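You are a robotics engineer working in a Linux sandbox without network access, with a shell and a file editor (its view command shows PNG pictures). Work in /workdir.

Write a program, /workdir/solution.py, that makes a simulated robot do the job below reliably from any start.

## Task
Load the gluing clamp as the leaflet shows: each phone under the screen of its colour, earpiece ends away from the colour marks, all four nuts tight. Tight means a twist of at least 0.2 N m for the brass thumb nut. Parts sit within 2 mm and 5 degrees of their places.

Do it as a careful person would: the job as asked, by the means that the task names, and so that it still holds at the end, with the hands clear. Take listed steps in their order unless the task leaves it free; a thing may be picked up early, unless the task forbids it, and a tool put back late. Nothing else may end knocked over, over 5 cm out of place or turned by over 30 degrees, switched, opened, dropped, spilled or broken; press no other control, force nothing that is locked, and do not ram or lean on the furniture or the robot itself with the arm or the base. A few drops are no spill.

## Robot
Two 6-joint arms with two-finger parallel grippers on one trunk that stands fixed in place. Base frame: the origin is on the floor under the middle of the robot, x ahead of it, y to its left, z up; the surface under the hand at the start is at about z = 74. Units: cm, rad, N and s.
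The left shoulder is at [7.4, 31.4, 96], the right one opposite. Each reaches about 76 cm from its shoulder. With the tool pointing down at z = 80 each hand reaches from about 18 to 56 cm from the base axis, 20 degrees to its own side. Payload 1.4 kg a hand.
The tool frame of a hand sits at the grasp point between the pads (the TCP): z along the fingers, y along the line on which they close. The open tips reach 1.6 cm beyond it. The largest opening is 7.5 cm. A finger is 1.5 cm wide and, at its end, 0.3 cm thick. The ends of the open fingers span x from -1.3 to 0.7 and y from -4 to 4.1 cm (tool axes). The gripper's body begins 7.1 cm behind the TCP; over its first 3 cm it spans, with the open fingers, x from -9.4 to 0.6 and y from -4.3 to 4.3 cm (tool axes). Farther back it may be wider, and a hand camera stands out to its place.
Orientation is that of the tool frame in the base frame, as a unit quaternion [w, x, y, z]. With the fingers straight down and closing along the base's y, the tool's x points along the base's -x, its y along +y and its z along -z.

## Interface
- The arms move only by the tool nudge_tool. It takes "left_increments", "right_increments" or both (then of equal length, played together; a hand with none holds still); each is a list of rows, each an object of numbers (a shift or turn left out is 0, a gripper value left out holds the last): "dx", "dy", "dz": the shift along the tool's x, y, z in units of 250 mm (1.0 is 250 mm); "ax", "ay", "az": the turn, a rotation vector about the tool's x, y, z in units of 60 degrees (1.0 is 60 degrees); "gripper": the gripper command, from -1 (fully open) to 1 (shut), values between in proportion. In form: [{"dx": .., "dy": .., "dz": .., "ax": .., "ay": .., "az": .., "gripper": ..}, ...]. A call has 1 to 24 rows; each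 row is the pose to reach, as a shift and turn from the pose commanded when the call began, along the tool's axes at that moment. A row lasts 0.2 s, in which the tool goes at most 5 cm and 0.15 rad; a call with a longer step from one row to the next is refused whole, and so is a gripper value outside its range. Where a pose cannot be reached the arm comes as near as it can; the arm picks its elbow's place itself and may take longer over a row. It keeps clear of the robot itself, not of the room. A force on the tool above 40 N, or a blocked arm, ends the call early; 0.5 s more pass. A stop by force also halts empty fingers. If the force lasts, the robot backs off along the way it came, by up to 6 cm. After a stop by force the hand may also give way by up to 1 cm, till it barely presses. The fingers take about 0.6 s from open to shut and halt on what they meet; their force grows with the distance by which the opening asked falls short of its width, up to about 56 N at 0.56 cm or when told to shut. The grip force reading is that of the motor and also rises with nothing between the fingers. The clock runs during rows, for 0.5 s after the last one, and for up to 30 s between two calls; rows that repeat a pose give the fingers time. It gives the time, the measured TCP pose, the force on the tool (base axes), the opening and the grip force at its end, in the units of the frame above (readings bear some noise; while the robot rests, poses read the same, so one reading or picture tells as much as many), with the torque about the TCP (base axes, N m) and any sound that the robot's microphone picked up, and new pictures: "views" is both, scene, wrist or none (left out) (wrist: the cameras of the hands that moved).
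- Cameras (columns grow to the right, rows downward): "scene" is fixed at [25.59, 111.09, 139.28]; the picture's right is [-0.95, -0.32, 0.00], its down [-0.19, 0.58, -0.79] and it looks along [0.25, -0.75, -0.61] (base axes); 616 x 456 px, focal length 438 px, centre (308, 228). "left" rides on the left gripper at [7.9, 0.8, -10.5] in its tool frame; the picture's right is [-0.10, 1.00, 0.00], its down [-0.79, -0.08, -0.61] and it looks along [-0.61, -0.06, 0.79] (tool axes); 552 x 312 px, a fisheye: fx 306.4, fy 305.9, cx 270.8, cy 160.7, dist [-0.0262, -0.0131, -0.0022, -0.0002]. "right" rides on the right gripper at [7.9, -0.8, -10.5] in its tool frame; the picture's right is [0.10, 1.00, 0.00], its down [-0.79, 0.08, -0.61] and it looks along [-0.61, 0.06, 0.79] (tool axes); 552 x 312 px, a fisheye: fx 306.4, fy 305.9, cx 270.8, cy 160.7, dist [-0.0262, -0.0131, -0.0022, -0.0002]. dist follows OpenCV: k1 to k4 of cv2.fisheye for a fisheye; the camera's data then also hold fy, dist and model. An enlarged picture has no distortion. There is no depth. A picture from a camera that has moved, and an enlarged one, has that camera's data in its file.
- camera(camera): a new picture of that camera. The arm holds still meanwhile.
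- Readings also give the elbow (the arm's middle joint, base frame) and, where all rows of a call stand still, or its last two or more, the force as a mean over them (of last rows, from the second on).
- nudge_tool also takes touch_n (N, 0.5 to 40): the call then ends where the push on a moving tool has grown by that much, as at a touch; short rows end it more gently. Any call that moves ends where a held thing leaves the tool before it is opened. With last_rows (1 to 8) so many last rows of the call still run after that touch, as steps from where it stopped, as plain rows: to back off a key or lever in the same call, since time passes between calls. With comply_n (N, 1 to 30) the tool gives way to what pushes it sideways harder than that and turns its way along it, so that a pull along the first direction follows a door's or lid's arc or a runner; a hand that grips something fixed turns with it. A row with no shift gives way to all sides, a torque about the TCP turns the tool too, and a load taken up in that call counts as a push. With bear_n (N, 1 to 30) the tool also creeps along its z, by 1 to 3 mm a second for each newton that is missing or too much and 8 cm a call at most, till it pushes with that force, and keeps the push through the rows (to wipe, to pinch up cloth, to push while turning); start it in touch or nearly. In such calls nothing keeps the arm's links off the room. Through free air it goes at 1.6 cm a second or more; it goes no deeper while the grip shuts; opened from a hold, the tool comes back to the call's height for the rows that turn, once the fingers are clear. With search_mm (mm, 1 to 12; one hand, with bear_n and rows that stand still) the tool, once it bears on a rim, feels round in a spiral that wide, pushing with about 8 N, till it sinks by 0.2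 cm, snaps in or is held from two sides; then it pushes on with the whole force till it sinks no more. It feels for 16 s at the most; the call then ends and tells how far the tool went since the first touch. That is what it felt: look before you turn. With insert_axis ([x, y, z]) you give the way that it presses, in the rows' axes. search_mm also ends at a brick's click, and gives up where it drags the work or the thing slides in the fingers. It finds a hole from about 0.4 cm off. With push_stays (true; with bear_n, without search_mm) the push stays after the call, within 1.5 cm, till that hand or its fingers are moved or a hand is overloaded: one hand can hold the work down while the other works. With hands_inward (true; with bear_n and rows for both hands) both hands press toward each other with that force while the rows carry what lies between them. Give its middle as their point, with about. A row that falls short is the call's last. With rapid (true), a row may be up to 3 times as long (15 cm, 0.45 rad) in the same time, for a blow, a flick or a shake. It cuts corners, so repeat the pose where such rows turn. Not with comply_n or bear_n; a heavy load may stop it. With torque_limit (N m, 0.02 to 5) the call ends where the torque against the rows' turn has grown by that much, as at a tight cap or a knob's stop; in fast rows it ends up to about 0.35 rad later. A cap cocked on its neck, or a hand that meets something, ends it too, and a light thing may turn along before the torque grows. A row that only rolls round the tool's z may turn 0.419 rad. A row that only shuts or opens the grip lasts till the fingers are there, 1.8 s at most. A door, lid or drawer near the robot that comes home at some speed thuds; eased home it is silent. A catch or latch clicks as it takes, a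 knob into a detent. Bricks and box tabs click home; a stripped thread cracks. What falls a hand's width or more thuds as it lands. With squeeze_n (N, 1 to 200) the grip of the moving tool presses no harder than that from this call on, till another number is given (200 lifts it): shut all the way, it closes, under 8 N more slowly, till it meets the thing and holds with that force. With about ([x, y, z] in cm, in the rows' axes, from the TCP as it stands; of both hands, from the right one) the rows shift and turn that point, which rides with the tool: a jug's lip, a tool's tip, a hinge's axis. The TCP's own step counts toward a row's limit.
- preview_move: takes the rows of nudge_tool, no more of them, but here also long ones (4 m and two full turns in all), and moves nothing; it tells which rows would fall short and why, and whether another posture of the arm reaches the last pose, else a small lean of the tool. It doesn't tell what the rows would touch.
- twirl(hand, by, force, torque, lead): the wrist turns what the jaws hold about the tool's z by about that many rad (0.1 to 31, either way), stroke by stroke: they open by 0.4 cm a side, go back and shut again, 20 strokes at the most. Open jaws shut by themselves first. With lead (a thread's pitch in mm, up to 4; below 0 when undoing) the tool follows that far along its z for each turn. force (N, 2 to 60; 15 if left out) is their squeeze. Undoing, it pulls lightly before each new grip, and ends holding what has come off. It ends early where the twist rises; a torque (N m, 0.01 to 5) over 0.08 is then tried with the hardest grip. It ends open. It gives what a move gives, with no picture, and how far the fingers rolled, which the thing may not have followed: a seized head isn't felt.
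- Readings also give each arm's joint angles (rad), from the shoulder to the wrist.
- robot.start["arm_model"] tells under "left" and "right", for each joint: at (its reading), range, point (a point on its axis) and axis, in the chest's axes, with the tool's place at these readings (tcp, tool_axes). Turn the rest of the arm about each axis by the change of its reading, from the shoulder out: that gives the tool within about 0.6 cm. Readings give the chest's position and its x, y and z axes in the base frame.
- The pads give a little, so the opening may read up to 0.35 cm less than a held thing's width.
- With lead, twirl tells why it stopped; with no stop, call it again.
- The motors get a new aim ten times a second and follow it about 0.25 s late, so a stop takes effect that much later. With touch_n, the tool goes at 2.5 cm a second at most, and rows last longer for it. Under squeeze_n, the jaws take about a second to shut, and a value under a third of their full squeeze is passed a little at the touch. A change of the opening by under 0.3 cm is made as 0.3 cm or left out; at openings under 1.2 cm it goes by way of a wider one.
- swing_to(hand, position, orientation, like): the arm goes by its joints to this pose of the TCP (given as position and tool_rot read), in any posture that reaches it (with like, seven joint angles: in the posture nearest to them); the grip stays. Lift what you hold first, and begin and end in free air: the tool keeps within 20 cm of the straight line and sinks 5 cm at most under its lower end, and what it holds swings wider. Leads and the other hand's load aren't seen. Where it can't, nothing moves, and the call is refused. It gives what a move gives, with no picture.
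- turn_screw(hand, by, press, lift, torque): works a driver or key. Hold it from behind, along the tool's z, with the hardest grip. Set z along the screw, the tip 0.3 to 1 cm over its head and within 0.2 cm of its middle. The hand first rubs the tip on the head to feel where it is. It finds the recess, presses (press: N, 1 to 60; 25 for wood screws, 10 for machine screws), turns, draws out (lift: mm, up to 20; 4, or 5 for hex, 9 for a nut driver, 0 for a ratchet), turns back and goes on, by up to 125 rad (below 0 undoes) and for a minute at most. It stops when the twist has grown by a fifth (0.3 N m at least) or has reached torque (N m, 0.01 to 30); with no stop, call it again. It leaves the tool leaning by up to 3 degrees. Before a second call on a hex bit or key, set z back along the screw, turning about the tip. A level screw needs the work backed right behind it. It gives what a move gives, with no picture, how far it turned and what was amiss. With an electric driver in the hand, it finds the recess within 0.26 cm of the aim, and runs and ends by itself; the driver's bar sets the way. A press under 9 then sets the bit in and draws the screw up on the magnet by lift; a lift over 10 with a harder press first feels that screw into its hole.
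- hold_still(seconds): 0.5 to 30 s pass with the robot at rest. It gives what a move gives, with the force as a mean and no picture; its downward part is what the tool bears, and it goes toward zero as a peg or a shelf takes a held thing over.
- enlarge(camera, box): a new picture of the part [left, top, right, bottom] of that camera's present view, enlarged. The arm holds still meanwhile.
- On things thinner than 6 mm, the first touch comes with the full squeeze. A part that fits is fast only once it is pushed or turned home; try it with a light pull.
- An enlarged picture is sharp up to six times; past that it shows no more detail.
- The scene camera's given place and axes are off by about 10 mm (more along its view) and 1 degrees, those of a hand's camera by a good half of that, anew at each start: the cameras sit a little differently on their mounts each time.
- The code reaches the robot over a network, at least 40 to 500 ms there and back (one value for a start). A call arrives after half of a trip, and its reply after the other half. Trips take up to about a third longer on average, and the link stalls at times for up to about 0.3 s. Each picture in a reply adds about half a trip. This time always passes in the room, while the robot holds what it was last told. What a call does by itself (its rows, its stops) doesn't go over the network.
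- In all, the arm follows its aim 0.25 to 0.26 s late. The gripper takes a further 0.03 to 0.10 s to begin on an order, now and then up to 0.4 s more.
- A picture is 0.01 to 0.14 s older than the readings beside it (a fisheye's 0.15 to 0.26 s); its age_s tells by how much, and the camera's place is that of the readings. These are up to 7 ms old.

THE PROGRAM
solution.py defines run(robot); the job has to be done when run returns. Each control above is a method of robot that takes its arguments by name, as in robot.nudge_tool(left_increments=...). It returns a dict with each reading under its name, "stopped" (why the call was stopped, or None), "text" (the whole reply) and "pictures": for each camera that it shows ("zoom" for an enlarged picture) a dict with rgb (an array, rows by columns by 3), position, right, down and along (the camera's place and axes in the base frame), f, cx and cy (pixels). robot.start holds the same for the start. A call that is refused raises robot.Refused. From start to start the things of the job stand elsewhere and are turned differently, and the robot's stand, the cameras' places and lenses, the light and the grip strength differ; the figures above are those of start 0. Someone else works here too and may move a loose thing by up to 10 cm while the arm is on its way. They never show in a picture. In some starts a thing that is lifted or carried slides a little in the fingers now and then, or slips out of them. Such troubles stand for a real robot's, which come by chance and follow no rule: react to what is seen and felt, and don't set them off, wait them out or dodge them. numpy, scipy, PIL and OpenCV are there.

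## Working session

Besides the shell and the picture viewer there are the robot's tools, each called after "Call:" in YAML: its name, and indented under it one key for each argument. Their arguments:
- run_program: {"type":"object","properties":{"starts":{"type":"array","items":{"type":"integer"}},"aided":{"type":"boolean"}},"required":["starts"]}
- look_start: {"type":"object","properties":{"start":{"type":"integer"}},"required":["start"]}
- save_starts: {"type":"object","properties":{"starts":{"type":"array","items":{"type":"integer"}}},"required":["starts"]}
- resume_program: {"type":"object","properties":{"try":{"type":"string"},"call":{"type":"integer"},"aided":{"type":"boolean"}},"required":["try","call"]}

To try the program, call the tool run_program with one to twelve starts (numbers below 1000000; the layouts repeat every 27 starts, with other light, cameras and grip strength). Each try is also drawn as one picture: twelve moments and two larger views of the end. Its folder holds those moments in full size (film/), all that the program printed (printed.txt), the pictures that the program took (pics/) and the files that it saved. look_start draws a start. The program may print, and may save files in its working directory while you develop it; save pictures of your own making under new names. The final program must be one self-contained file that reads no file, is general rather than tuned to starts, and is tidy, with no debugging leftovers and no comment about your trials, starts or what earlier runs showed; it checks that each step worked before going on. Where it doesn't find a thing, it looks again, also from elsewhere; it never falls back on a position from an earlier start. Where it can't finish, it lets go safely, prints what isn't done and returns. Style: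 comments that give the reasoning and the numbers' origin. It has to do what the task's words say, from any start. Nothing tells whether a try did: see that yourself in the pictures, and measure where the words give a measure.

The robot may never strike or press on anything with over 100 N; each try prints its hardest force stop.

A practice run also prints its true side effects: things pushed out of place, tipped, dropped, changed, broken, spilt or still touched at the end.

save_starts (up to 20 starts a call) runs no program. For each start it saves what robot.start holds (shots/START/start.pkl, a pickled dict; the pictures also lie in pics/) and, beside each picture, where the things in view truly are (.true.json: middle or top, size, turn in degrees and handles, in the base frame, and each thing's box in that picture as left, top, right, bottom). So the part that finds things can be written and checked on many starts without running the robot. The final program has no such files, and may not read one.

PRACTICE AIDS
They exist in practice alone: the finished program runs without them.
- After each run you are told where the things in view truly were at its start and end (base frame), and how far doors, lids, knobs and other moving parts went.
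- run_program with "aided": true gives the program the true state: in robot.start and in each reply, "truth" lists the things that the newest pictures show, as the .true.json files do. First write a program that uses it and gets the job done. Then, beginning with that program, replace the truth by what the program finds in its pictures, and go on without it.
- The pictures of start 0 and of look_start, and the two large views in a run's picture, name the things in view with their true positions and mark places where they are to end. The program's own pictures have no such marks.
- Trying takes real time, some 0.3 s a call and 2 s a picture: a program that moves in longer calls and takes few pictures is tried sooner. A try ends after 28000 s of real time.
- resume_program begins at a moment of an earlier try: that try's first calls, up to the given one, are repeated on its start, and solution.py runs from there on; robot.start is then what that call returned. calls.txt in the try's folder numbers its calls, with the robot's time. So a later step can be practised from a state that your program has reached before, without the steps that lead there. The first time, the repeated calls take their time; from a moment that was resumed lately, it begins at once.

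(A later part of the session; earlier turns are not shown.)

```bash
cd /workdir && cat dev/wrap.py dev/x5.py dev/x4.py tools/build.sh tools/lp.py tools/ov.py tmp/s1.py tmp/s3.py; python3 tools/tab.py; nproc; free -g
```

```text
# ---- dev wrapper
import pickle, time, base64, zlib, sys, traceback, io
np.set_printoptions(suppress=True, precision=2, linewidth=220, floatmode='fixed')
LOG = None
NOTES = sys.stdout
RESUME = globals().get('RESUME')
def note(*a):
    print('[%d %.0f]' % (LOG.n, LOG.t) if LOG else '', *[('%.2f' % x if isinstance(x, (float, np.floating)) else x) for x in a], file=NOTES, flush=True)
class Log:
    def __init__(s, robot):
        s.r = robot; s.L = []; s.start = robot.start; s.Refused = robot.Refused; s.n = 0; s.t = 0; s.seen = []; s.base = 0
        s.add('start', {}, robot.start, 0)
    def add(s, n, k, r, dt):
        pics = {c: dict({a: b for a, b in p.items() if a != 'rgb'}, png=cv2.imencode('.jpg', np.asarray(p['rgb']), [1, 97, cv2.IMWRITE_JPEG_SAMPLING_FACTOR, 0x111111])[1]) for c, p in (r.get('pictures') or {}).items()}
        s.L.append((n, k, dict({a: b for a, b in r.items() if a not in ('pictures', 'text')}, real=dt), pics)); s.t = r.get('time_s', s.t)
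    def __getattr__(s, n):
        if n.startswith('__'): raise AttributeError(n)
        f = getattr(s.r, n)
        def g(**k):
            t = time.time()
            try: r = f(**k)
            except s.Refused as e:
                note('REFUSED', n, e); s.n += 1; s.add(n, k, {}, 0); raise
            s.n += 1; s.add(n, k, r, time.time() - t); return r
        return g
    def save(s): pickle.dump(s.L, open('log.pkl', 'wb')); pickle.dump(s.seen, open('seen.pkl', 'wb'))
def shown(p, shape, seen): LOG.seen.append((p.n, shape.name, inv(p.T) @ seen.T, seen.share, inv(p.hand[0][1]) @ p.T, p.opening))
def all_shapes(): return {s.name: s for s in globals().values() if isinstance(s, Shape)} | {s.name: s for s in COUNT}
class Pk(pickle.Pickler):
    def persistent_id(s, o):
        if isinstance(o, Shape): return ('shape', o.name)
        if isinstance(o, Log): return ('log', 0)
        if isinstance(o, type) and globals().get(o.__name__) is o and not o.__module__.startswith(('scipy', 'numpy')): return ('class', o.__name__)
        if isinstance(o, dict) and 'pictures' in o: return ('dict', {k: v for k, v in o.items() if k != 'pictures'})
class Unpk(pickle.Unpickler):
    def persistent_load(s, p): return all_shapes()[p[1]] if p[0] == 'shape' else LOG if p[0] == 'log' else globals()[p[1]] if p[0] == 'class' else p[1]
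def ckpt(H, label=''):
    n = LOG.base + LOG.n
    with open('ck_%d.pkl' % n, 'wb') as f: Pk(f).dump((n, H.__dict__))
    note('CKPT', n, label)
def restore(cls):
    H = cls.__new__(cls); LOG.base, H.__dict__ = Unpk(io.BytesIO(zlib.decompress(base64.b64decode(RESUME)))).load(); return H
real_run = globals().get('run')
def run(robot):
    global LOG, NOTES
    NOTES = open('notes.txt', 'w')
    LOG = Log(robot); t = time.time(); c = time.process_time()
    try: (globals().get('experiment') or real_run)(LOG)
    except Exception: traceback.print_exc(file=sys.stdout)
    finally:
        note('END real %.0f cpu %.0f' % (time.time() - t, time.process_time() - c)); LOG.save()
def experiment(robot):
    if RESUME: J = restore(Job)
    else:
        J = Job(robot); J.survey()
    for step in leaflet():
        if not all(J.seated(*s) for s in step): J.do(step)
    ckpt(J, 'end')
def nut_hold(yaw, tilt, depth=1.4):
    return shift(z=-depth) @ turn(z=yaw) @ shift(-0.75 + 0.9 * tilt) @ tool_axes(0, tilt) @ shift(*-TIP)
def experiment(robot):
    if RESUME: H = restore(Hands)
    else:
        H = Hands(robot); H.survey(); ckpt(H)
    L = H.left; bx = H.bed.T[0, 3]
    (su, sv), tilt = ((-1, 1), 0) if bx < 49 else ((-1, -1), 15 * DEG) if bx < 54 else ((1, 1), 30 * DEG)
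    plans = []
    for t in H.things:
        if t.shape is NUT and slope(t.T) < 0.15:
            t.T = shift(*t.T[:3, 3])
            for yaw in np.arange(-120, 121, 15) * DEG:
                T = t.T @ nut_hold(yaw, tilt)
                plans.append((H.pose_cost(L, T, 4.5, H.obstacles(t)) + 0.2 * abs(yaw - L.bearing(t.T[:3, 3])), t, yaw))
    cost, nut, yaw = min(plans, key=lambda p: p[0]); note('PLAN', cost, nut.T[:3, 3], yaw / DEG, tilt / DEG)
    hold = nut_hold(yaw, tilt); back = inv(hold)
    H.travel(L, lifted(nut.T @ hold @ shift(1, 0, -1.5), 3), opening=4.5)
    note(H.spot(L.look(), nut, 2.5)); nut.T = shift(*nut.T[:3, 3])
    H.hover(L, back, nut.T, 1.2)
    note(H.spot(L.look(CLOSE_UP), nut, 1.5), nut.T[:3, 3], slope(nut.T) / DEG); nut.T = shift(*nut.T[:3, 3])
    L.trim(back, nut.T, 0.15); L.lower((L.T @ back - nut.T)[2, 3] - 0.3)
    H.spot(L.look(CLOSE_UP), nut, 1.0); note('before grip', gap(shift(*nut.T[:3, 3]) @ hold, L.T))
    L.grip(0, 20); note('gripped', L.opening)
    held = inv(L.T) @ nut.T; held[1, 3] = 0
    L.go(lifted(L.T, 3), speed=1.5)
    held = H.spot_held(L, L.look(CLOSE_UP), nut, held)
    axis = held[:3, 2]; held = pose(held[:3, 3], rot(np.cross(back[:3, 2], axis)) @ inv(nut_hold(0, tilt))[:3, :3]); note('held', held[:3, 3], np.cross(back[:3, 2], axis) / DEG)
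    stud = lambda w, yaw: shift(*apply(H.bed.T, (su * STUD_U, sv * STUD_V, w))) @ turn(z=yaw)
    mid = L.bearing(stud(0, 0)[:3, 3]); half = 60 * DEG if tilt < 0.4 else 40 * DEG
    goal = lambda: stud(STUD_TOP + 1.4, mid + half)
    L.go(lifted(L.T, 6), lifted(goal(), 2.5) @ inv(held))
    def look():
        nonlocal held
        p = L.look(CLOSE_UP); held = H.spot_held(L, p, nut, held); H.spot_bed(L.look())
        miss = gap(goal(), nut.T); note('miss', miss * [1, 1, 1, 57, 57, 57]); return miss
    look(); H.hover(L, held, goal(), 0.5)
    for _ in range(3):
        miss = look()
        if L.trim(held, goal(), 0.06) == 0: break
    L.lower(miss[2] + 0.2); look(); ckpt(H, 'on stud')
    def arc(w0, w1, y0, y1, back, **k):
        n = int(abs(y1 - y0) / 0.12) + 2
        rows = [L.solve(stud(w0 + (w1 - w0) * t, y0 + (y1 - y0) * t) @ back) for t in np.linspace(0, 1, n)]
        note('slack', min(map(L.slack, rows)))
        aims, _ = L.lead(rows); L.play(aims + aims[-1:] * 2, **k)
        note('arc', gap(stud(w1, y1) @ back, L.T) * [1, 1, 1, 57, 57, 57], L.reply['left_ft_force'], L.reply['left_moment'], L.opening)
    w = apply(inv(H.bed.T), nut.T[:3, 3])[2]; note('w', w)
    arc(w - 0.2, w - 0.3, mid + half, mid - half, inv(held)); look()
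    for i in range(8):
        L.grip(4.2)
        p = L.look(CLOSE_UP); H.spot_bed(p); ok = H.spot(p, nut, 1.0, (0.3, 0.3, 0.1, 0.03))
        P = inv(H.bed.T) @ nut.T; w = P[2, 3]; note('NUT', ok, 'w %.3f' % w, P[:2, 3] - (su * STUD_U, sv * STUD_V), slope(P) / DEG)
        arc(w, w, mid - half, mid + half, nut_hold(0, tilt, 1.0))
        L.grip(0, 15); note('gripped', L.opening)
        arc(w - 0.1, w - 0.15, mid + half, mid - half, nut_hold(0, tilt, 1.0))
    if tilt == 0:
        for i in range(2):
            r = robot.twirl(hand='left', by=12.0, lead=1.25, torque=0.3); note(r['text'][:600]); L.take(r)
            p = L.look(CLOSE_UP); H.spot_bed(p); ok = H.spot(p, nut, 1.0, (0.3, 0.3, 0.1, 0.03))
            P = inv(H.bed.T) @ nut.T; w = P[2, 3]; note('NUT', ok, 'w %.3f' % w, P[:2, 3] - (su * STUD_U, sv * STUD_V), slope(P) / DEG)
        L.aim = None
    L.grip(5); L.go(lifted(L.T, 4)); L.look(CLOSE_UP)
#!/bin/bash
# [CK=runs/x/ck_N.pkl] build.sh [experiment.py] : dev build;  build.sh final : final build
cd /workdir
if [ "$1" = final ]; then cat src/[0-9]*.py | grep -v '# dev$' > solution.py
else ( cat src/[0-9]*.py; [ -n "$CK" ] && python3 -c "import sys,zlib,base64;print('RESUME =',base64.b64encode(zlib.compress(open(sys.argv[1],'rb').read())))" $CK; cat dev/wrap.py "$@" ) > solution.py; fi
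python3 -m py_compile solution.py && wc -l solution.py
"usage: lp.py run cols scale idx...  : montage of logged pictures -> tmp/a.png (idx 'all' or a:b)"
import sys,pickle,numpy as np,cv2,glob
run,cols,sc=sys.argv[1],int(sys.argv[2]),float(sys.argv[3])
L=pickle.load(open(glob.glob(f'/workdir/runs/{run}*/log.pkl')[0],'rb')); ims=[]; idx=[]
for a in sys.argv[4:]:
    idx+=list(range(len(L))) if a=='all' else list(range(int(a.split(':')[0]),min(len(L),int(a.split(':')[1])+1))) if ':' in a else [int(a)]
for i in idx:
    for k,p in L[i][3].items():
        im=p['rgb'] if 'rgb' in p else cv2.imdecode(p['png'],1)
        im=cv2.resize(np.asarray(im),None,fx=sc,fy=sc,interpolation=cv2.INTER_AREA if sc<1 else cv2.INTER_CUBIC).copy()
        cv2.putText(im,f'{i} {k}',(4,14),0,.5,(255,255,0),1); ims.append(im)
rows=[]
for r in range(0,len(ims),cols):
    R=ims[r:r+cols]; h=max(i.shape[0] for i in R)
    rows.append(np.hstack([np.pad(i,((0,h-i.shape[0]),(0,0),(0,0))) for i in R]))
w=max(r.shape[1] for r in rows)
cv2.imwrite('/workdir/tmp/a.png',np.vstack([np.pad(r,((0,0),(0,w-r.shape[1]),(0,0))) for r in rows])[...,::-1])
"usage: ov.py run cols scale idx|a:b ... : logged pictures with the fitted models -> tmp/a.png"
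exec(open('/workdir/dev/common.py').read())
run,cols,sc=sys.argv[1],int(sys.argv[2]),float(sys.argv[3]); d=glob.glob(f'/workdir/runs/{run}*/')[0]
L=pickle.load(open(d+'log.pkl','rb')); S=pickle.load(open(d+'seen.pkl','rb')); ims=[]; idx=[]
SH={s.name:s for s in [BED,*COUNT]}
for a in sys.argv[4:]:
    idx+=list(range(int(a.split(':')[0]),min(len(L),int(a.split(':')[1])+1))) if ':' in a else [int(a)]
for i in idx:
    for k,p in L[i][3].items():
        p['rgb']=cv2.imdecode(p['png'],1); mine=[s for s in S if s[0]==i]; pic=Picture(p)
        if mine: pic.hand=[(b,inv(mine[0][4])) for b in finger_bodies(mine[0][5])]
        im=pic.rgb.copy()
        for s in mine:
            others=[(SH[o[1]].solids[0],o[2]) for o in mine if o[1]!=s[1] and o[1]!='bed']
            e=pic.edges(SH[s[1]],s[2],.004,others)
            if e is None: continue
            P,al,rays,g,w=e; uv=pic.pixel(apply(s[2],P)); q=pic.pixel(rays*10)
            for a,b,ww in zip(uv,q,w): cv2.circle(im,tuple(int(v) for v in (a-.5)*16),12,(0,255,0) if ww>0 and norm(a-b)<1.2 else (255,0,255),-1,cv2.LINE_AA,4)
        im=cv2.resize(im,None,fx=sc,fy=sc,interpolation=cv2.INTER_AREA if sc<1 else cv2.INTER_CUBIC)
        cv2.putText(im,f'{i} '+' '.join('%s %d'%(s[1].split()[-1],100*s[3]) for s in mine),(4,14),0,.5,(255,255,0),1); ims.append(im)
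sheet(ims,cols)
exec(open('dev/common.py').read())
LOG=None
def note(*a): pass
def shown(*a): pass
class Fake:
    def __init__(s,run):
        s.L=pickle.load(open(glob.glob(f'runs/{run}/log.pkl')[0],'rb'))
        for e in s.L:
            for p in e[3].values(): p['rgb']=cv2.imdecode(p['png'],1)
        s.start=dict(s.L[0][2],pictures=s.L[0][3])
    def camera(s,camera): return dict(pictures=s.L[s.i][3])
    def enlarge(s,camera,box): return dict(pictures=s.L[s.i][3])
    def pic(s,arms,i):
        n,k,r,p=s.L[i]; s.i=i; A=arms[k['camera']]
        j=max(j for j in range(i) if 'left_opening' in s.L[j][2]); A.take(s.L[j][2])
        return A.look(k.get('box'))
NAMES={BED:'bed',PAD:'pad',PLATEN:'plat',BAR:'bar',NUT:'nut',**{v:'p'+k[0] for k,v in PHONE.items()},**{v:'s'+k[0] for k,v in SCREEN.items()}}
exec(open('tmp/s1.py').read())
np.set_printoptions(precision=2,floatmode='fixed')
def note(*a): print(*a)
for s in sys.argv[1:]:
    R=Fake(f'012_start{s}'); B=Job(R); arms={a.side:a for a in B.arms}; t=time.time()
    P=[R.pic(arms,i) for i,e in enumerate(R.L) if e[0] in('camera',)]
    for A in B.arms: A.settle_in([p for p in P if p.arm is A][:6])
    S=B.landmarks(P)
    m=B.calibrate(S); B.bed=Thing(BED,m[BED]); print(time.time()-t,B.bed.T[:3,3],heading(B.bed.T)/DEG)
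    B.take_stock(P,COUNT); print(time.time()-t,[s.name for s in B.missing(COUNT)])
    for step in leaflet():
        for shape,seat in step:
            for th in [x for x in B.things if x.shape is shape and x.seat is None]:
                t=time.time(); w=B.best_hold(B.left,th,th.T,B.landing(shape,seat))
                if w: print(shape.name,'direct %.2f tilt %.0f roll %.0f'%(w[0],180-slope(w[1])/DEG,slope(w[2])/DEG),'%.1fs'%(time.time()-t)); break
                w=B.relay(th,seat); print(shape.name,th.T[:3,3],'relay',w and (round(w[0],2),w[1].side,w[3][:3,3],round(heading(w[3])/DEG)),'%.1fs'%(time.time()-t))
                if w: break
            if shape.kind=='screen': B.stands.append(th.T)
            th.seat=seat; th.T=B.bed.T@seat
== start 0 L [21.33, 50.89, 98.57] R [26.92, -2.29, 96.27] cam [ 25.59 111.09 139.28] 437.5 (456, 616, 3) chest [0.01, -0.01, 96.01]
black platen (53.3,9.0,74.8 y-90 t0)(54.3,-18.8,74.6 y160 t2)(59.9,-4.4,74.8 y83 t0); blue screen (37.1,0.0,75.4 y-90 t0); brass thumb nut (28.2,40.0,75.1 y-109 t0); gluing clamp bed (51.7,30.0,77.6 y-90 t0); gold screen (37.1,-9.0,75.4 y-90 t0); blue phone (35.8,73.0,74.8 y-110 t0); gold phone (37.1,51.0,74.8 y-90 t0); white phone (35.2,60.7,74.8 y94 t0); orange foam pad (49.4,59.3,74.8 y-102 t0)(53.3,51.0,74.8 y-90 t0)(53.3,69.0,74.8 y-90 t0); red clamp bar (34.9,30.0,74.9 y-90 t0)(39.5,30.0,74.9 y-90 t0); white screen (37.1,9.0,75.4 y-90 t0)
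== start 1 L [30.33, 14.54, 99.05] R [31.17, -11.05, 96.21] cam [ -4.52  73.65 159.47] 558.7 (456, 616, 3) chest [-0.01, -0.01, 95.99]
black platen (46.1,-17.8,74.8 y104 t0)(48.3,-6.0,74.8 y-90 t0)(49.2,-30.6,74.8 y-120 t4); blue screen (32.1,-15.0,75.4 y-90 t0); brass thumb nut (22.2,21.6,74.7 y-7 t0); gluing clamp bed (46.7,15.0,77.6 y-90 t0); gold screen (32.1,-24.0,75.4 y-90 t0); blue phone (31.4,57.3,74.8 y46 t0); gold phone (32.1,36.0,74.8 y-90 t0); white phone (32.1,45.0,74.8 y-90 t0); orange foam pad (47.9,39.7,74.8 y-67 t0)(48.3,60.5,74.8 y34 t3)(53.1,49.2,74.8 y-81 t0); red clamp bar (29.9,15.0,74.9 y-90 t0)(34.5,15.0,74.9 y-90 t0); white screen (32.1,-6.0,75.4 y-90 t0)
== start 2 L [24.99, 47.32, 95.86] R [32.0, -9.01, 96.19] cam [ 34.17 -78.68 109.37] 571.9 (456, 616, 3) chest [0.01, -0.0, 96.0]
black platen (54.9,-27.2,74.7 y11 t3)(58.3,-10.0,74.8 y-90 t0)(58.3,-1.0,74.8 y-90 t0); blue screen (42.1,-10.0,75.4 y-90 t0); brass thumb nut (35.2,33.0,75.1 y-120 t0); gluing clamp bed (56.7,20.0,77.6 y-90 t0); gold screen (42.1,-19.0,75.4 y-90 t0); blue phone (42.1,59.0,74.8 y-90 t0); gold phone (42.1,41.0,74.8 y-90 t0); white phone (42.1,50.0,74.8 y-90 t0); orange foam pad (55.1,64.1,74.8 y28 t0)(58.3,41.0,74.8 y-90 t0)(58.3,50.0,74.8 y-90 t0); red clamp bar (39.9,20.0,74.9 y-90 t0)(44.5,20.0,74.9 y-90 t0); white screen (42.1,-1.0,75.4 y-90 t0)
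== start 3 L [23.93, 48.72, 101.77] R [27.97, -43.53, 98.38] cam [  0.87 -35.84 173.28] 472.9 (456, 616, 3) chest [0.0, 0.02, 96.0]
black platen (47.5,-11.8,74.8 y-158 t0)(53.4,-26.1,74.7 y179 t3)(60.0,-12.2,74.8 y-156 t0); blue screen (37.1,-10.0,75.4 y-90 t0); brass thumb nut (27.0,28.5,75.0 y84 t47); gluing clamp bed (51.7,20.0,77.6 y-90 t0); gold screen (37.1,-19.0,75.4 y-90 t0); blue phone (31.1,65.5,74.8 y-50 t3); gold phone (37.1,41.0,74.8 y-90 t0); white phone (37.1,50.0,74.8 y-90 t0); orange foam pad (53.3,41.0,74.8 y-90 t0)(53.3,50.0,74.8 y-90 t0)(53.3,61.9,74.8 y111 t0); red clamp bar (34.9,20.0,74.9 y-90 t0)(39.5,20.0,74.9 y-90 t0); white screen (37.1,-1.0,75.4 y-90 t0)
== start 4 L [24.67, 48.33, 95.89] R [32.03, -9.33, 96.19] cam [-79.05 -98.13 227.3 ] 626.4 (456, 616, 3) chest [-0.02, -0.01, 95.99]
black platen (51.9,-20.8,74.8 y16 t0)(58.3,-1.0,74.8 y-90 t0)(65.0,-11.1,74.8 y-85 t0); blue screen (42.1,-10.0,75.4 y-90 t0); brass thumb nut (32.0,31.8,74.7 y42 t0); gluing clamp bed (56.7,20.0,77.6 y-90 t0); gold screen (42.1,-19.0,75.4 y-90 t0); blue phone (37.0,64.2,74.8 y158 t0); gold phone (42.1,41.0,74.8 y-90 t0); white phone (36.6,48.3,74.8 y90 t0); orange foam pad (58.3,41.0,74.8 y-90 t0)(58.3,50.0,74.8 y-90 t0)(58.3,59.0,74.8 y-90 t0); red clamp bar (39.9,20.0,74.9 y-90 t0)(44.5,20.0,74.9 y-90 t0); white screen (42.1,-1.0,75.4 y-90 t0)
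== start 5 L [26.71, 45.41, 95.91] R [30.28, -13.89, 96.16] cam [-44.48 -96.33 198.09] 626.4 (456, 616, 3) chest [0.01, -0.01, 95.99]
black platen (48.2,-31.6,74.7 y-135 t3)(48.3,-6.0,74.8 y-90 t0)(53.4,-19.2,74.8 y84 t0); blue screen (32.1,-15.0,75.4 y-90 t0); brass thumb nut (22.5,35.0,75.0 y142 t24); gluing clamp bed (46.7,15.0,77.6 y-90 t0); gold screen (32.1,-24.0,75.4 y-90 t0); blue phone (26.3,56.9,74.8 y45 t0); gold phone (32.1,36.0,74.8 y-90 t0); white phone (32.1,45.0,74.8 y-90 t0); orange foam pad (48.3,36.0,74.8 y-90 t0)(48.3,45.0,74.8 y-90 t0)(48.5,59.5,74.8 y45 t0); red clamp bar (29.9,15.0,74.9 y-90 t0)(34.5,15.0,74.9 y-90 t0); white screen (32.1,-6.0,75.4 y-90 t0)
== start 6 L [34.76, 19.17, 96.27] R [34.71, -18.71, 96.16] cam [ 21.02  89.52 147.64] 428.7 (456, 616, 3) chest [-0.0, 0.01, 96.0]
black platen (58.3,-6.0,74.8 y-90 t0)(62.3,-29.4,74.8 y-4 t0)(64.8,-14.4,74.8 y98 t0); blue screen (42.1,-15.0,75.4 y-90 t0); brass thumb nut (32.1,38.5,74.9 y172 t15); gluing clamp bed (56.7,15.0,77.6 y-90 t0); gold screen (42.1,-24.0,75.4 y-90 t0); blue phone (44.0,59.7,74.8 y108 t0); gold phone (42.1,36.0,74.8 y-90 t0); white phone (42.1,45.0,74.8 y-90 t0); orange foam pad (57.5,58.8,74.8 y-164 t0)(58.3,36.0,74.8 y-90 t0)(58.3,45.0,74.8 y-90 t0); red clamp bar (39.9,15.0,74.9 y-90 t0)(44.5,15.0,74.9 y-90 t0); white screen (42.1,-6.0,75.4 y-90 t0)
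== start 7 L [25.21, 47.68, 95.9] R [31.8, -9.98, 96.18] cam [ -7.19  85.3  195.56] 565.6 (456, 616, 3) chest [-0.0, 0.0, 96.02]
black platen (48.1,-12.0,74.8 y149 t0)(53.3,-1.0,74.8 y-90 t0)(57.2,-25.7,74.7 y99 t5); blue screen (37.1,-10.0,75.4 y-90 t0); brass thumb nut (30.0,33.6,75.1 y-163 t0); gluing clamp bed (51.7,20.0,77.6 y-90 t0); gold screen (37.1,-19.0,75.4 y-90 t0); blue phone (36.8,64.0,74.8 y135 t0); gold phone (37.1,41.0,74.8 y-90 t0); white phone (37.1,50.0,74.8 y-90 t0); orange foam pad (53.3,41.0,74.8 y-90 t0)(53.3,50.0,74.8 y-90 t0)(55.4,61.7,74.8 y54 t0); red clamp bar (34.9,20.0,74.9 y-90 t0)(39.5,20.0,74.9 y-90 t0); white screen (37.1,-1.0,75.4 y-90 t0)
== start 8 L [34.63, 26.15, 96.13] R [29.38, -41.02, 96.0] cam [-13.88 119.99 165.75] 626.4 (456, 616, 3) chest [0.0, -0.0, 96.0]
black platen (52.7,-18.8,74.8 y144 t0)(58.3,-5.0,74.8 y-90 t0)(58.3,4.0,74.8 y-90 t0); blue screen (42.1,-5.0,75.4 y-90 t0); brass thumb nut (34.3,39.1,75.1 y167 t0); gluing clamp bed (56.7,25.0,77.6 y-90 t0); gold screen (42.1,-14.0,75.4 y-90 t0); blue phone (44.0,69.3,74.8 y162 t0); gold phone (44.1,46.7,74.8 y-99 t0); white phone (42.1,55.0,74.8 y-90 t0); orange foam pad (58.3,46.0,74.8 y-90 t0)(58.3,55.0,74.8 y-90 t0)(58.3,64.0,74.8 y-90 t0); red clamp bar (39.9,25.0,74.9 y-90 t0)(44.5,25.0,74.9 y-90 t0); white screen (42.1,4.0,75.4 y-90 t0)
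== start 9 L [35.77, 33.2, 96.1] R [26.81, -2.24, 96.27] cam [ 29.07 113.26 141.19] 484.2 (456, 616, 3) chest [0.01, 0.01, 96.01]
black platen (53.3,0.0,74.8 y-90 t0)(53.3,9.0,74.8 y-90 t0)(53.6,-12.6,74.8 y-177 t0); blue screen (37.1,0.0,75.4 y-90 t0); brass thumb nut (28.1,12.6,75.1 y18 t0); gluing clamp bed (51.7,30.0,77.6 y-90 t0); gold screen (37.1,-9.0,75.4 y-90 t0); blue phone (37.1,69.0,74.8 y-90 t0); gold phone (37.1,51.0,74.8 y-90 t0); white phone (37.1,60.0,74.8 y-90 t0); orange foam pad (53.3,51.0,74.8 y-90 t0)(53.3,60.0,74.8 y-90 t0)(58.7,72.4,74.8 y40 t0); red clamp bar (34.9,30.0,74.9 y-90 t0)(39.5,30.0,74.9 y-90 t0); white screen (37.1,9.0,75.4 y-90 t0)
== start 10 L [23.73, 48.97, 95.95] R [26.7, -4.72, 96.16] cam [ -3.13  93.96 194.13] 578.8 (456, 616, 3) chest [-0.01, 0.01, 96.01]
black platen (53.3,-5.0,74.8 y-90 t0)(53.3,4.0,74.8 y-90 t0)(54.6,-17.1,74.8 y81 t0); blue screen (37.1,-5.0,75.4 y-90 t0); brass thumb nut (29.4,66.0,75.1 y-133 t0); gluing clamp bed (51.7,25.0,77.6 y-90 t0); gold screen (37.1,-14.0,75.4 y-90 t0); blue phone (46.9,69.6,74.8 y179 t0); gold phone (37.1,46.0,74.8 y-90 t0); white phone (30.9,54.5,74.8 y-92 t0); orange foam pad (53.3,46.0,74.8 y-90 t0)(53.3,55.0,74.8 y-90 t0)(57.9,65.0,74.8 y173 t0); red clamp bar (34.9,25.0,74.9 y-90 t0)(39.5,25.0,74.9 y-90 t0); white screen (37.1,4.0,75.4 y-90 t0)
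== start 11 L [30.64, 24.97, 98.17] R [26.9, -3.86, 96.21] cam [-13.05  97.41 188.94] 560.7 (456, 616, 3) chest [-0.0, -0.01, 96.0]
black platen (53.3,9.0,74.8 y-90 t0)(53.8,-18.4,74.6 y82 t3)(58.0,0.3,74.8 y-103 t0); blue screen (37.1,0.0,75.4 y-90 t0); brass thumb nut (27.1,41.0,74.7 y155 t0); gluing clamp bed (51.7,30.0,77.6 y-90 t0); gold screen (37.1,-9.0,75.4 y-90 t0); blue phone (31.5,72.4,74.8 y76 t0); gold phone (34.8,53.0,74.8 y93 t0); white phone (39.3,61.6,74.8 y101 t0); orange foam pad (47.2,72.8,74.8 y-32 t0)(53.3,51.0,74.8 y-90 t0)(53.3,60.0,74.8 y-90 t0); red clamp bar (34.9,30.0,74.9 y-90 t0)(39.5,30.0,74.9 y-90 t0); white screen (37.1,9.0,75.4 y-90 t0)
== start 12 L [26.56, 45.6, 97.95] R [29.0, -16.33, 101.25] cam [ 47.63  87.72 161.12] 398.4 (456, 616, 3) chest [-0.0, -0.01, 96.0]
black platen (54.4,-31.9,74.7 y-75 t4)(63.3,-6.0,74.8 y-90 t0)(66.1,-14.4,74.8 y94 t0); blue screen (47.1,-15.0,75.4 y-90 t0); brass thumb nut (38.2,28.2,75.1 y-99 t0); gluing clamp bed (61.7,15.0,77.6 y-90 t0); gold screen (47.1,-24.0,75.4 y-90 t0); blue phone (47.1,58.2,74.8 y4 t0); gold phone (47.1,36.0,74.8 y-90 t0); white phone (47.1,45.0,74.8 y-90 t0); orange foam pad (63.3,36.0,74.8 y-90 t0)(63.3,45.0,74.8 y-90 t0)(65.8,59.9,74.8 y-131 t0); red clamp bar (44.9,15.0,74.9 y-90 t0)(49.5,15.0,74.9 y-90 t0); white screen (47.1,-6.0,75.4 y-90 t0)
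== start 13 L [28.41, 56.6, 96.23] R [26.47, -8.09, 101.88] cam [  6.55 109.61 187.06] 575.2 (456, 616, 3) chest [-0.01, 0.0, 96.0]
black platen (58.3,-22.0,74.7 y40 t3)(58.3,-5.0,74.8 y-90 t0)(58.3,4.0,74.8 y-90 t0); blue screen (42.1,-5.0,75.4 y-90 t0); brass thumb nut (35.6,33.7,75.1 y-25 t0); gluing clamp bed (56.7,25.0,77.6 y-90 t0); gold screen (42.1,-14.0,75.4 y-90 t0); blue phone (42.3,68.0,74.8 y55 t0); gold phone (42.1,46.0,74.8 y-90 t0); white phone (36.1,54.0,74.8 y-100 t0); orange foam pad (58.3,46.0,74.8 y-90 t0)(58.3,55.0,74.8 y-90 t0)(59.3,67.2,74.8 y37 t0); red clamp bar (39.9,25.0,74.9 y-90 t0)(44.5,25.0,74.9 y-90 t0); white screen (42.1,4.0,75.4 y-90 t0)
2
               total        used        free      shared  buff/cache   available
Mem:               3           0           3           0           0           3
Swap:              0           0           0
```

```bash
cd /workdir && wc -l runs/015_start*/notes.txt && ls runs/015_start0 | head -80 && grep -E "PLAN|RELAY|TROUBLE|CHECK|INSPECT|CKPT|END" runs/015_start0/notes.txt | cut -c1-170 | grep -v CKPT
```

```text
  3291 runs/015_start0/notes.txt
   387 runs/015_start1/notes.txt
  4185 runs/015_start4/notes.txt
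  7863 total
calls.txt
ck_1033.pkl
ck_1035.pkl
ck_1069.pkl
ck_1100.pkl
ck_1138.pkl
ck_1140.pkl
ck_1143.pkl
ck_1173.pkl
ck_1350.pkl
ck_138.pkl
ck_1518.pkl
ck_1533.pkl
ck_1546.pkl
ck_167.pkl
ck_1703.pkl
ck_1741.pkl
ck_1768.pkl
ck_1816.pkl
ck_1818.pkl
ck_182.pkl
ck_1832.pkl
ck_1848.pkl
ck_1850.pkl
ck_1854.pkl
ck_1867.pkl
ck_1870.pkl
ck_1874.pkl
ck_1878.pkl
ck_1893.pkl
ck_1896.pkl
ck_1900.pkl
ck_1915.pkl
ck_1917.pkl
ck_1920.pkl
ck_2007.pkl
ck_2009.pkl
ck_224.pkl
ck_226.pkl
ck_270.pkl
ck_312.pkl
ck_317.pkl
ck_378.pkl
ck_486.pkl
ck_597.pkl
ck_62.pkl
ck_626.pkl
ck_686.pkl
ck_693.pkl
ck_705.pkl
ck_766.pkl
ck_827.pkl
ck_834.pkl
ck_846.pkl
ck_907.pkl
ck_914.pkl
ck_926.pkl
ck_959.pkl
ck_962.pkl
ck_98.pkl
film
film.png
log.pkl
notes.txt
pics
printed.txt
seen.pkl
solution.py
[62 169] PLAN gold phone [35.63 51.81 74.89] to [0.00 0.00 0.62] cost 0.00 hold [-1.15  0.00  1.18] 0.00 roll 0.00
[97 213] CHECK gold phone [ 0.01 -0.01 -0.00  0.03 -0.17  0.03]
[98 216] PLAN blue phone [34.08 74.01 75.18] to [ 0.00 -8.40  0.62] cost 0.50 hold [-1.15  0.00  1.15] 16.00 roll 0.11
[137 266] CHECK blue phone [ 0.06  0.01  0.01  0.10 -0.16 -0.16]
[138 268] RELAY left white phone [33.61 61.66 74.90] to [36.32 51.48 74.77] 150.21 cost 1.83 hold [ 1.15 -0.00  1.18] 0.00
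[167 309] PLAN white phone [36.38 51.54 75.19] to [0.00 8.40 0.62] cost 1.89 hold [-2.15  0.00  1.18] 0.00 roll 0.26
[180 333] TROUBLE the fingers did not get down beside the white phone
[182 337] PLAN white phone [36.09 51.20 75.11] to [0.00 8.40 0.62] cost 2.14 hold [-1.65  0.00  1.18] 0.00 roll 0.26
[223 393] CHECK white phone [ 0.02  0.01  0.01 -0.01 -0.07 -0.15]
[226 398] INSPECT white phone True [ 0.07  0.07 -0.12  0.12  0.19 -0.05]
[226 398] INSPECT gold phone True [ 0.00 -0.01 -0.00  0.01  0.33 -0.05]
[226 398] INSPECT blue phone True [ 0.01 -0.02  0.03  0.19  0.28 -0.35]
[226 398] PLAN white screen [35.92  9.61 75.23] to [0.00 8.40 0.92] cost 0.04 hold [-1.65  0.00  1.50] 0.00 roll 0.28
[269 449] CHECK white screen [ 0.07 -0.01 -0.06  0.17 -0.30  0.04]
[270 451] PLAN blue screen [35.94  0.48 75.47] to [ 0.00 -8.40  0.92] cost 0.08 hold [-1.40  0.00  1.50] 8.00 roll 0.09
[301 495] TROUBLE the left arm stopped: stopped in row 6 (left hand): the held thing left the tool; the commanded pose is now the measured one
[312 523] PLAN gold screen [55.91 -0.80 79.26] to [0.00 0.00 0.92] cost 1.03 hold [-1.54  0.00  1.35] 29.00 roll 0.19
[317 540] TROUBLE the gold screen was not where it had been seen
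[378 719] PLAN gold screen [36.23 -8.42 75.21] to [0.00 0.00 0.92] cost 0.08 hold [-1.15  0.00  1.50] 0.00 roll 0.19
[473 835] TROUBLE the gold screen does not land in its place
[486 857] PLAN gold screen [35.73 -8.83 75.75] to [0.00 0.00 0.92] cost 0.25 hold [-0.65  0.00  1.50] 0.00 roll 0.03
[585 968] TROUBLE the gold screen does not land in its place
[597 988] PLAN gold screen [35.83 -8.62 75.77] to [0.00 0.00 0.92] cost 0.15 hold [-0.65  0.00  1.50] 0.00 roll 0.07
[625 1023] CHECK gold screen [ 0.07 -0.00 -0.05 -0.01 -0.28  0.12]
[693 1223] RELAY left blue screen [48.29 26.36 79.98] to [36.36 51.62 74.54] 150.21 cost 1.56 hold [ 1.15 -0.00  1.50] 0.00
[703 1253] TROUBLE the blue screen was not where it had been seen
[834 1632] RELAY left blue screen [48.12 25.77 80.11] to [36.36 51.62 74.54] 150.21 cost 2.02 hold [ 1.40 -0.00  1.50] 8.00
[844 1662] TROUBLE the blue screen was not where it had been seen
[914 1858] RELAY left blue screen [48.51 26.49 80.02] to [36.36 51.62 74.54] 150.21 cost 2.44 hold [ 0.40 -0.00  1.50] 8.00
[924 1889] TROUBLE the blue screen was not where it had been seen
[959 1986] RELAY left blue screen [50.87 22.11 77.09] to [36.36 51.62 74.54] 150.21 cost 2.79 hold [ 2.15 -0.00  1.50] 0.00
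[962 1998] PLAN blue screen [50.41 22.26 76.39] to [ 0.00 -8.40  0.92] cost 0.78 hold [-2.15  0.00  1.50] 0.00 roll 0.09
[965 2000] CHECK blue screen [ 0.09  0.24  0.09  1.21  0.22 -0.56]
[1032 2074] CHECK blue screen [ 0.05  0.03 -0.01 -0.08 -0.02  0.02]
[1035 2079] INSPECT white screen True [ 0.10  0.08 -0.16  0.53 -0.26  0.03]
[1035 2079] INSPECT gold screen True [ 0.06 -0.01 -0.06 -0.08 -0.07 -0.04]
[1035 2079] INSPECT blue screen True [ 0.13 -0.15 -0.27 -0.53 -0.04 -0.18]
[1035 2079] PLAN pad [51.99 51.79 75.14] to [0.00 8.40 1.72] cost 0.08 hold [-1.40  0.00  1.00] 8.00 roll 0.27
[1068 2122] CHECK pad [-0.00 -0.03 -0.01  0.23 -0.26 -0.07]
[1069 2124] PLAN pad [48.05 60.14 75.21] to [0.00 0.00 1.72] cost 0.22 hold [ 1.90 -0.00  1.00] 8.00 roll 0.13
[1099 2164] CHECK pad [-0.00  0.00  0.01  0.02 -0.14 -0.42]
[1100 2166] PLAN pad [52.23 69.86 75.28] to [ 0.00 -8.40  1.72] cost 3.00 hold [0.18 0.00 0.69] 39.00 roll 0.14
[1137 2217] CHECK pad [ 0.10 -0.04  0.00 -0.11 -0.16 -0.23]
[1140 2222] INSPECT pad True [ 0.31  0.30 -0.48 -1.67 -0.82 -0.41]
[1140 2222] INSPECT pad True [-0.04 -0.02  0.12 -0.29  0.53 -0.58]
[1140 2222] INSPECT pad True [ 0.07 -0.02  0.03 -0.46  0.48 -0.58]
[1140 2222] PLAN pad [50.61 39.45 76.85] to [0.00 8.40 1.72] cost 1.37 hold [-1.65  0.00  1.00] 0.00 roll 0.19
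[1143 2226] CHECK pad [-0.03 -0.02  0.02  0.12 -0.03 -0.05]
[1143 2226] PLAN platen [52.22  9.72 74.98] to [0.00 8.40 2.52] cost 0.08 hold [-1.40  0.00  1.00] 8.00 roll 0.09
[1172 2265] CHECK platen [-0.01 -0.04 -0.02  0.24 -0.07 -0.12]
[1173 2268] PLAN platen [59.13 -4.01 74.72] to [0.00 0.00 2.52] cost 1.90 hold [ 1.82 -0.00  0.69] 39.00 roll 0.11
[1334 2500] TROUBLE the platen does not land in its place
[1350 2529] PLAN platen [58.22 -4.04 75.04] to [0.00 0.00 2.52] cost 1.88 hold [ 3.18 -0.00  0.78] 34.00 roll 0.45
[1502 2790] TROUBLE the platen does not land in its place
[1518 2822] PLAN platen [58.01 -3.89 75.13] to [0.00 0.00 2.52] cost 1.73 hold [ 1.68 -0.00  0.78] 34.00 roll 0.60
[1531 2841] TROUBLE the fingers did not get down beside the platen
[1533 2846] PLAN platen [58.04 -4.13 74.96] to [0.00 0.00 2.52] cost 2.00 hold [ 1.32 -0.00  0.69] 39.00 roll 0.60
[1544 2862] TROUBLE the fingers did not get down beside the platen
[1546 2867] PLAN platen [57.97 -3.91 74.95] to [0.00 0.00 2.52] cost 2.00 hold [ 3.18 -0.00  0.78] 34.00 roll 0.60
[1703 3188] PLAN platen [50.43 30.58 78.32] to [0.00 0.00 2.52] cost 0.30 hold [ 0.90 -0.00  1.00] 8.00 roll 0.27
[1706 3192] CHECK platen [-0.17 -0.05 -0.05 -0.04 -0.01  0.03]
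[1740 3230] CHECK platen [ 0.02 -0.02 -0.04  0.02 -0.10  0.14]
[1741 3232] RELAY right platen [ 53.43 -17.92  74.73] to [50.49  4.58 75.15] 0.12 cost 1.17 hold [-2.37  0.00  0.92] 23.00
[1768 3280] PLAN platen [50.11  4.29 74.92] to [ 0.00 -8.40  2.52] cost 0.64 hold [-1.40  0.00  1.00] 8.00 roll 0.14
[1815 3345] CHECK platen [-0.03 -0.01 -0.03 -0.06 -0.08 -0.08]
[1818 3350] INSPECT platen True [-0.18 -0.12  0.14  0.60  0.42  0.04]
[1818 3350] INSPECT platen True [ 0.00 -0.03 -0.05  0.11  0.07  0.05]
[1818 3350] INSPECT platen True [-0.16  0.18  0.24 -1.40  1.47 -1.08]
[1818 3350] PLAN bar [38.08 30.58 75.26] to [-3.60  0.00  3.52] cost 0.00 hold [1.43 0.00 0.82] 23.00 roll 0.14
[1830 3375] TROUBLE the bar does not lie between the fingers as planned
[1832 3379] PLAN bar [33.51 30.61 75.39] to [-3.60  0.00  3.52] cost 0.10 hold [-1.43  0.00  0.82] 23.00 roll 0.14
[1846 3411] TROUBLE the fingers did not get down beside the bar
[1848 3416] PLAN bar [38.00 30.64 75.31] to [-3.60  0.00  3.52] cost 0.16 hold [-1.43  0.00  0.82] 23.00 roll 0.14
[1850 3418] PLAN bar [33.11 29.46 75.09] to [-3.60  0.00  3.52] cost 0.18 hold [1.43 0.00 0.82] 23.00 roll 0.14
[1854 3430] PLAN bar [26.03 26.50 75.72] to [-3.60  0.00  3.52] cost 0.22 hold [-1.43  0.00  0.82] 23.00 roll 0.14
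[1865 3465] TROUBLE the bar was not where it had been seen
[1867 3469] PLAN bar [32.74 31.43 74.90] to [-3.60  0.00  3.52] cost 0.49 hold [-1.26  0.00  0.75] 29.00 roll 0.14
[1870 3476] PLAN bar [33.16 28.88 74.87] to [-3.60  0.00  3.52] cost 0.32 hold [2.43 0.00 0.82] 23.00 roll 0.14
[1874 3489] PLAN bar [32.73 31.52 74.91] to [-3.60  0.00  3.52] cost 0.26 hold [-2.43  0.00  0.82] 23.00 roll 0.14
[1878 3501] PLAN bar [33.19 28.34 74.70] to [-3.60  0.00  3.52] cost 0.33 hold [-1.26  0.00  0.75] 29.00 roll 0.14
[1891 3522] TROUBLE the fingers did not get down beside the bar
[1893 3526] PLAN bar [33.12 29.68 75.19] to [-3.60  0.00  3.52] cost 0.07 hold [1.43 0.00 0.82] 23.00 roll 0.14
[1896 3537] PLAN bar [32.79 31.59 75.08] to [-3.60  0.00  3.52] cost 0.49 hold [-0.43  0.00  0.82] 23.00 roll 0.14
[1900 3549] PLAN bar [33.17 28.99 75.07] to [-3.60  0.00  3.52] cost 0.04 hold [-1.43  0.00  0.82] 23.00 roll 0.14
[1913 3571] TROUBLE the fingers did not get down beside the bar
[1915 3576] PLAN bar [33.11 29.90 75.15] to [-3.60  0.00  3.52] cost 0.15 hold [-1.43  0.00  0.82] 23.00 roll 0.14
[1917 3578] PLAN bar [35.27 29.35 75.10] to [-3.60  0.00  3.52] cost 0.62 hold [1.65 0.00 0.87] 16.00 roll 0.14
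[1920 3589] PLAN bar [34.82 30.80 75.18] to [-3.60  0.00  3.52] cost 0.29 hold [-2.43  0.00  0.82] 23.00 roll 0.14
[2006 3743] CHECK bar [-0.04 -0.24 -0.08 -0.00 -0.22 -0.09]
[2007 3746] TROUBLE no hold is found for the bar
[2009 3753] TROUBLE no hold is found for the bar
[2009 3753] TROUBLE no hold is found for the bar
[2009 3753] TROUBLE no hold is found for the bar
[2009 3753] END real 4147 cpu 600
```

```bash
cd /workdir && awk -F'[][ ]' '$2>=1818 && $2<=1850' runs/015_start0/notes.txt | cut -c1-200; python3 tools/ov.py 015_start0 4 0.7 1818:1850
```

```text
[1818 3350]   bed 0.92 541 [-0.03  0.15 -0.04  0.00  0.00  0.00] [0.01 0.01 0.02]
[1818 3350]   spot? platen 0.82 0.55 0.83 89 [-0.17 -0.09  0.17  0.01  0.01  0.00]
[1818 3350]   spot? platen 0.83 0.55 0.83 91 [-0.17 -0.08  0.16  0.01  0.01  0.00]
[1818 3350]   spot? platen 0.50 0.69 0.86 56 [-0.58 -0.33  0.28  0.00 -0.00  0.04]
[1818 3350]   spot? platen 0.54 0.52 0.77 56 [ 1.34 -0.08  0.17  0.01  0.00 -0.00]
[1818 3350]   spot platen 0.83 0.55 0.83 91 [-0.17 -0.08  0.16  0.01  0.01  0.00]
[1818 3350] INSPECT platen True [-0.18 -0.12  0.14  0.60  0.42  0.04]
[1818 3350]   spot? platen 0.81 0.70 1.00 100 [-0.01 -0.01 -0.02  0.00  0.00 -0.00]
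[1818 3350]   spot? platen 0.81 0.70 1.00 100 [-0.01 -0.01 -0.02  0.00  0.00 -0.00]
[1818 3350]   spot? platen 0.81 0.70 1.00 100 [-0.01 -0.01 -0.02  0.00  0.00 -0.00]
[1818 3350]   spot platen 0.81 0.70 1.00 100 [-0.01 -0.01 -0.02  0.00  0.00 -0.00]
[1818 3350] INSPECT platen True [ 0.00 -0.03 -0.05  0.11  0.07  0.05]
[1818 3350]   spot? platen 0.61 0.82 0.82 66 [-0.02 -0.05 -0.04  0.00  0.00 -0.00]
[1818 3350]   spot? platen 0.73 0.75 0.81 79 [-0.12  0.19  0.25 -0.03  0.03 -0.02]
[1818 3350]   spot? platen 0.73 0.76 0.81 79 [-0.13  0.19  0.27 -0.02  0.03 -0.02]
[1818 3350]   spot? platen 0.54 0.56 0.72 55 [ 1.60  0.29  0.42 -0.02  0.00 -0.00]
[1818 3350]   spot platen 0.73 0.76 0.81 79 [-0.13  0.19  0.27 -0.02  0.03 -0.02]
[1818 3350] INSPECT platen True [-0.16  0.18  0.24 -1.40  1.47 -1.08]
[1818 3350] CKPT 1818 platen
[1818 3350] CKPT 1818 bar
[1818 3350] PLAN bar [38.08 30.58 75.26] to [-3.60  0.00  3.52] cost 0.00 hold [1.43 0.00 0.82] 23.00 roll 0.14
[1820 3357] go left [0.03 0.41 2.06 0.64 1.94 1.69] miss [-0.01  0.02  0.74 -0.69 -0.30  0.15] [-0.22 -0.08 -0.27]
[1821 3357]   spot? bar 0.97 0.99 0.57 148 [-0.05  0.12 -0.04  0.01  0.00 -0.00]
[1821 3357]   spot? bar 0.97 0.99 0.57 148 [-0.05  0.12 -0.05  0.01  0.00 -0.00]
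[1821 3357]   spot? bar 0.97 0.99 0.58 148 [-0.05  0.15 -0.05  0.01  0.00 -0.00]
[1821 3357]   spot? bar 0.86 0.77 0.51 153 [-12.47   7.89   0.47   0.01   0.02   0.01]
[1821 3357]   spot? bar 0.91 0.75 0.47 150 [-12.46   6.27   0.46   0.01   0.02   0.01]
[1821 3357]   spot bar 0.97 0.99 0.57 148 [-0.05  0.12 -0.04  0.01  0.00 -0.00]
[1822 3360] go left [-0.01  0.47  2.10  0.53  1.95  1.65] miss [ 0.17 -0.02  0.44 -0.51 -0.34  0.05] [-0.08 -0.20 -0.14]
[1823 3360]   spot? bar 0.99 0.99 0.58 235 [-0.03 -0.12  0.10  0.01  0.00  0.01]
[1823 3360]   spot? bar 0.99 0.99 0.58 234 [-0.02 -0.11  0.10  0.01  0.00  0.01]
[1823 3360]   spot? bar 0.99 0.99 0.58 234 [-0.03 -0.05  0.10  0.01  0.00  0.01]
[1823 3360]   spot? bar 0.99 0.99 0.58 235 [-0.02 -0.14  0.10  0.01  0.00  0.01]
[1823 3360]   spot bar 0.99 0.99 0.58 234 [-0.03 -0.05  0.10  0.01  0.00  0.01]
[1824 3363] pulse [ 0.00  0.00  0.00 -2.41  0.00  0.00] [ 0.30  0.07  0.96 -0.89  0.14 -0.42]
[1825 3366] pulse [-0.00  0.00 -0.00 -1.52  0.00  0.96] [ 0.04 -0.40  0.90 -1.21  0.10  0.35]
[1826 3369] pulse [-0.00  0.00 -0.00 -0.30 -0.00  0.62] [ 0.01 -0.17  0.30 -0.91  0.11 -0.00]
[1827 3370] pulse [-0.00  0.00 -0.00  0.60 -0.00  0.62] [ 0.10 -0.02 -0.04  1.30  0.01  0.58]
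[1828 3373] pulse [-0.00  0.00 -0.00 -0.70 -0.00  0.00] [-0.04 -0.23  0.69 -3.72  0.30 -0.00]
[1829 3375] lower 1.01 3.39 [ 0.07 -0.00 -0.75 -0.00  0.00  0.00] [-0.8, -0.3, 3.2]
[1830 3375]   spot? bar 0.00 -0.08 0.58 1 [ 0.08  0.05  0.01  0.00 -0.00 -0.01]
[1830 3375]   spot? bar 0.01 -0.12 0.58 2 [-0.01  0.09  0.03  0.00  0.00  0.00]
[1830 3375] TROUBLE the bar does not lie between the fingers as planned
[1832 3379] go left [-0.00  0.25  2.02  0.75  1.96  1.65] miss [ 0.14 -0.20 -0.01  0.13 -0.01  0.06] [-0.00 -0.08  0.11]
[1832 3379] CKPT 1832 bar
[1832 3379] PLAN bar [33.51 30.61 75.39] to [-3.60  0.00  3.52] cost 0.10 hold [-1.43  0.00  0.82] 23.00 roll 0.14
[1834 3389] go left [-0.11  0.27  2.27  0.60  1.13 -1.61] miss [ 0.05  0.43  0.40 -0.78  0.07 -0.06] [-0.07 -0.01 -0.33]
[1835 3389]   spot? bar 0.24 0.61 0.57 36 [ 0.05 -0.17  0.01  0.00 -0.00 -0.01]
[1835 3389]   spot? bar 0.76 0.69 0.58 118 [-0.39 -0.77 -0.32 -0.00 -0.00  0.05]
[1835 3389]   spot? bar 0.76 0.68 0.58 119 [-0.39 -0.94 -0.32  0.00  0.00  0.05]
[1835 3389]   spot? bar 0.20 0.62 0.56 30 [ 1.43 -0.39  0.02  0.01  0.01 -0.11]
[1835 3389]   spot? bar 0.21 0.75 0.41 29 [-8.24 -7.50  0.10  0.01  0.01 -0.04]
[1835 3389]   spot bar 0.76 0.69 0.58 118 [-0.39 -0.77 -0.32 -0.00 -0.00  0.05]
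[1836 3392] go left [-0.03  0.32  2.35  0.41  1.13 -1.47] miss [ 0.22 -0.03  0.45 -0.31  0.06  0.22] [-0.22 -0.09 -0.12]
[1837 3392]   spot? bar 0.67 0.72 0.57 157 [ 0.04 -0.28  0.07  0.00  0.00 -0.00]
[1837 3392]   spot? bar 0.67 0.72 0.57 157 [ 0.04 -0.29  0.07  0.00  0.00 -0.00]
[1837 3392]   spot? bar 0.64 0.72 0.58 152 [ 0.06 -0.64  0.08  0.01  0.01 -0.00]
[1837 3392]   spot bar 0.67 0.72 0.57 157 [ 0.04 -0.28  0.07  0.00  0.00 -0.00]
[1838 3395] pulse [ 0.00  0.00  0.00 -3.00 -0.00 -0.00] [-0.17  0.03 -0.00 -0.37 -0.08 -0.22]
[1839 3398] pulse [ 0.00  0.00  0.00 -2.93 -0.00  0.00] [ 0.11 -0.02 -0.01 -0.80  0.11  0.00]
[1840 3401] pulse [ 0.00  0.00  0.00 -2.13 -0.00  0.00] [ 0.01  0.01  0.01 -0.74 -0.00  0.00]
[1841 3404] pulse [ 0.00  0.00 -0.00 -1.39 -0.00  0.00] [-0.08 -0.02 -0.03 -0.24 -0.02 -0.00]
[1842 3407] pulse [ 0.00  0.00  0.00 -1.15 -0.00  0.00] [ 0.07 -0.00  0.02 -0.79  0.03  0.00]
[1843 3409] lower 1.49 4.65 [-0.42 -0.01 -0.54  0.00  0.03 -0.00] [-4.7, 2.6, 12.6]
[1844 3409]   spot? bar 0.70 0.67 0.58 171 [-0.02 -0.11 -0.03  0.01  0.00 -0.00]
[1844 3409]   spot? bar 0.70 0.67 0.57 172 [-0.02 -0.11 -0.03  0.01  0.00 -0.00]
[1844 3409]   spot? bar 0.70 0.67 0.58 170 [-0.02 -0.20 -0.03  0.01  0.01 -0.00]
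[1844 3409]   spot bar 0.70 0.67 0.57 172 [-0.02 -0.11 -0.03  0.01  0.00 -0.00]
[1845 3411] lower 1.01 3.61 [ 0.06  0.14 -0.02 -0.00  0.00  0.00] [-4.0, 0.9, 13.0]
[1846 3411]   spot? bar 0.71 0.66 0.57 174 [-0.03  0.01 -0.02 -0.00  0.00  0.00]
[1846 3411]   spot? bar 0.71 0.67 0.58 173 [-0.03 -0.05 -0.02  0.00  0.00  0.00]
[1846 3411]   spot? bar 0.70 0.66 0.58 172 [-0.03 -0.07 -0.02  0.00  0.00 -0.00]
[1846 3411]   spot bar 0.71 0.66 0.57 174 [-0.03  0.01 -0.02 -0.00  0.00  0.00]
[1846 3411] before grip 157.00 [ 0.51  0.07  1.02 -0.00 -0.02  0.00]
[1846 3411] TROUBLE the fingers did not get down beside the bar
[1848 3416] go left [-0.02  0.11  2.19  0.79  1.13 -1.46] miss [ 0.08 -0.59  0.23 -0.27 -0.10  0.11] [ 0.06 -0.07  0.17]
[1848 3416] CKPT 1848 bar
[1848 3416] PLAN bar [38.00 30.64 75.31] to [-3.60  0.00  3.52] cost 0.16 hold [-1.43  0.00  0.82] 23.00 roll 0.14
[1849 3418] go left [-0.08  0.41  2.07  0.65  1.16 -1.57] miss [-0.05 -0.03 -0.05  0.08 -0.03 -0.28] [0.03 0.02 0.03]
[1850 3418]   spot? bar 0.02 -0.31 0.57 3 [ 0.04  0.07 -0.01  0.00 -0.00  0.01]
[1850 3418]   spot? bar 0.17 -0.10 0.57 26 [-0.60 -0.35  0.08 -0.01  0.00 -0.01]
[1850 3418]   spot? bar 0.92 0.78 0.49 152 [-11.99  -5.44   0.40  -0.02   0.02  -0.01]
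[1850 3418]   spot? bar 0.99 0.76 0.47 150 [-11.98  -4.15   0.41  -0.02   0.02  -0.01]
[1850 3418]   spot? bar 0.66 0.79 0.54 91 [-2.68 -0.53 -0.01 -0.01  0.00  0.04]
[1850 3418]   spot bar 0.99 0.76 0.47 150 [-11.98  -4.15   0.41  -0.02   0.02  -0.01]
[1850 3418] CKPT 1850 bar
[1850 3418] PLAN bar [33.11 29.46 75.09] to [-3.60  0.00  3.52] cost 0.18 hold [1.43 0.00 0.82] 23.00 roll 0.14
```

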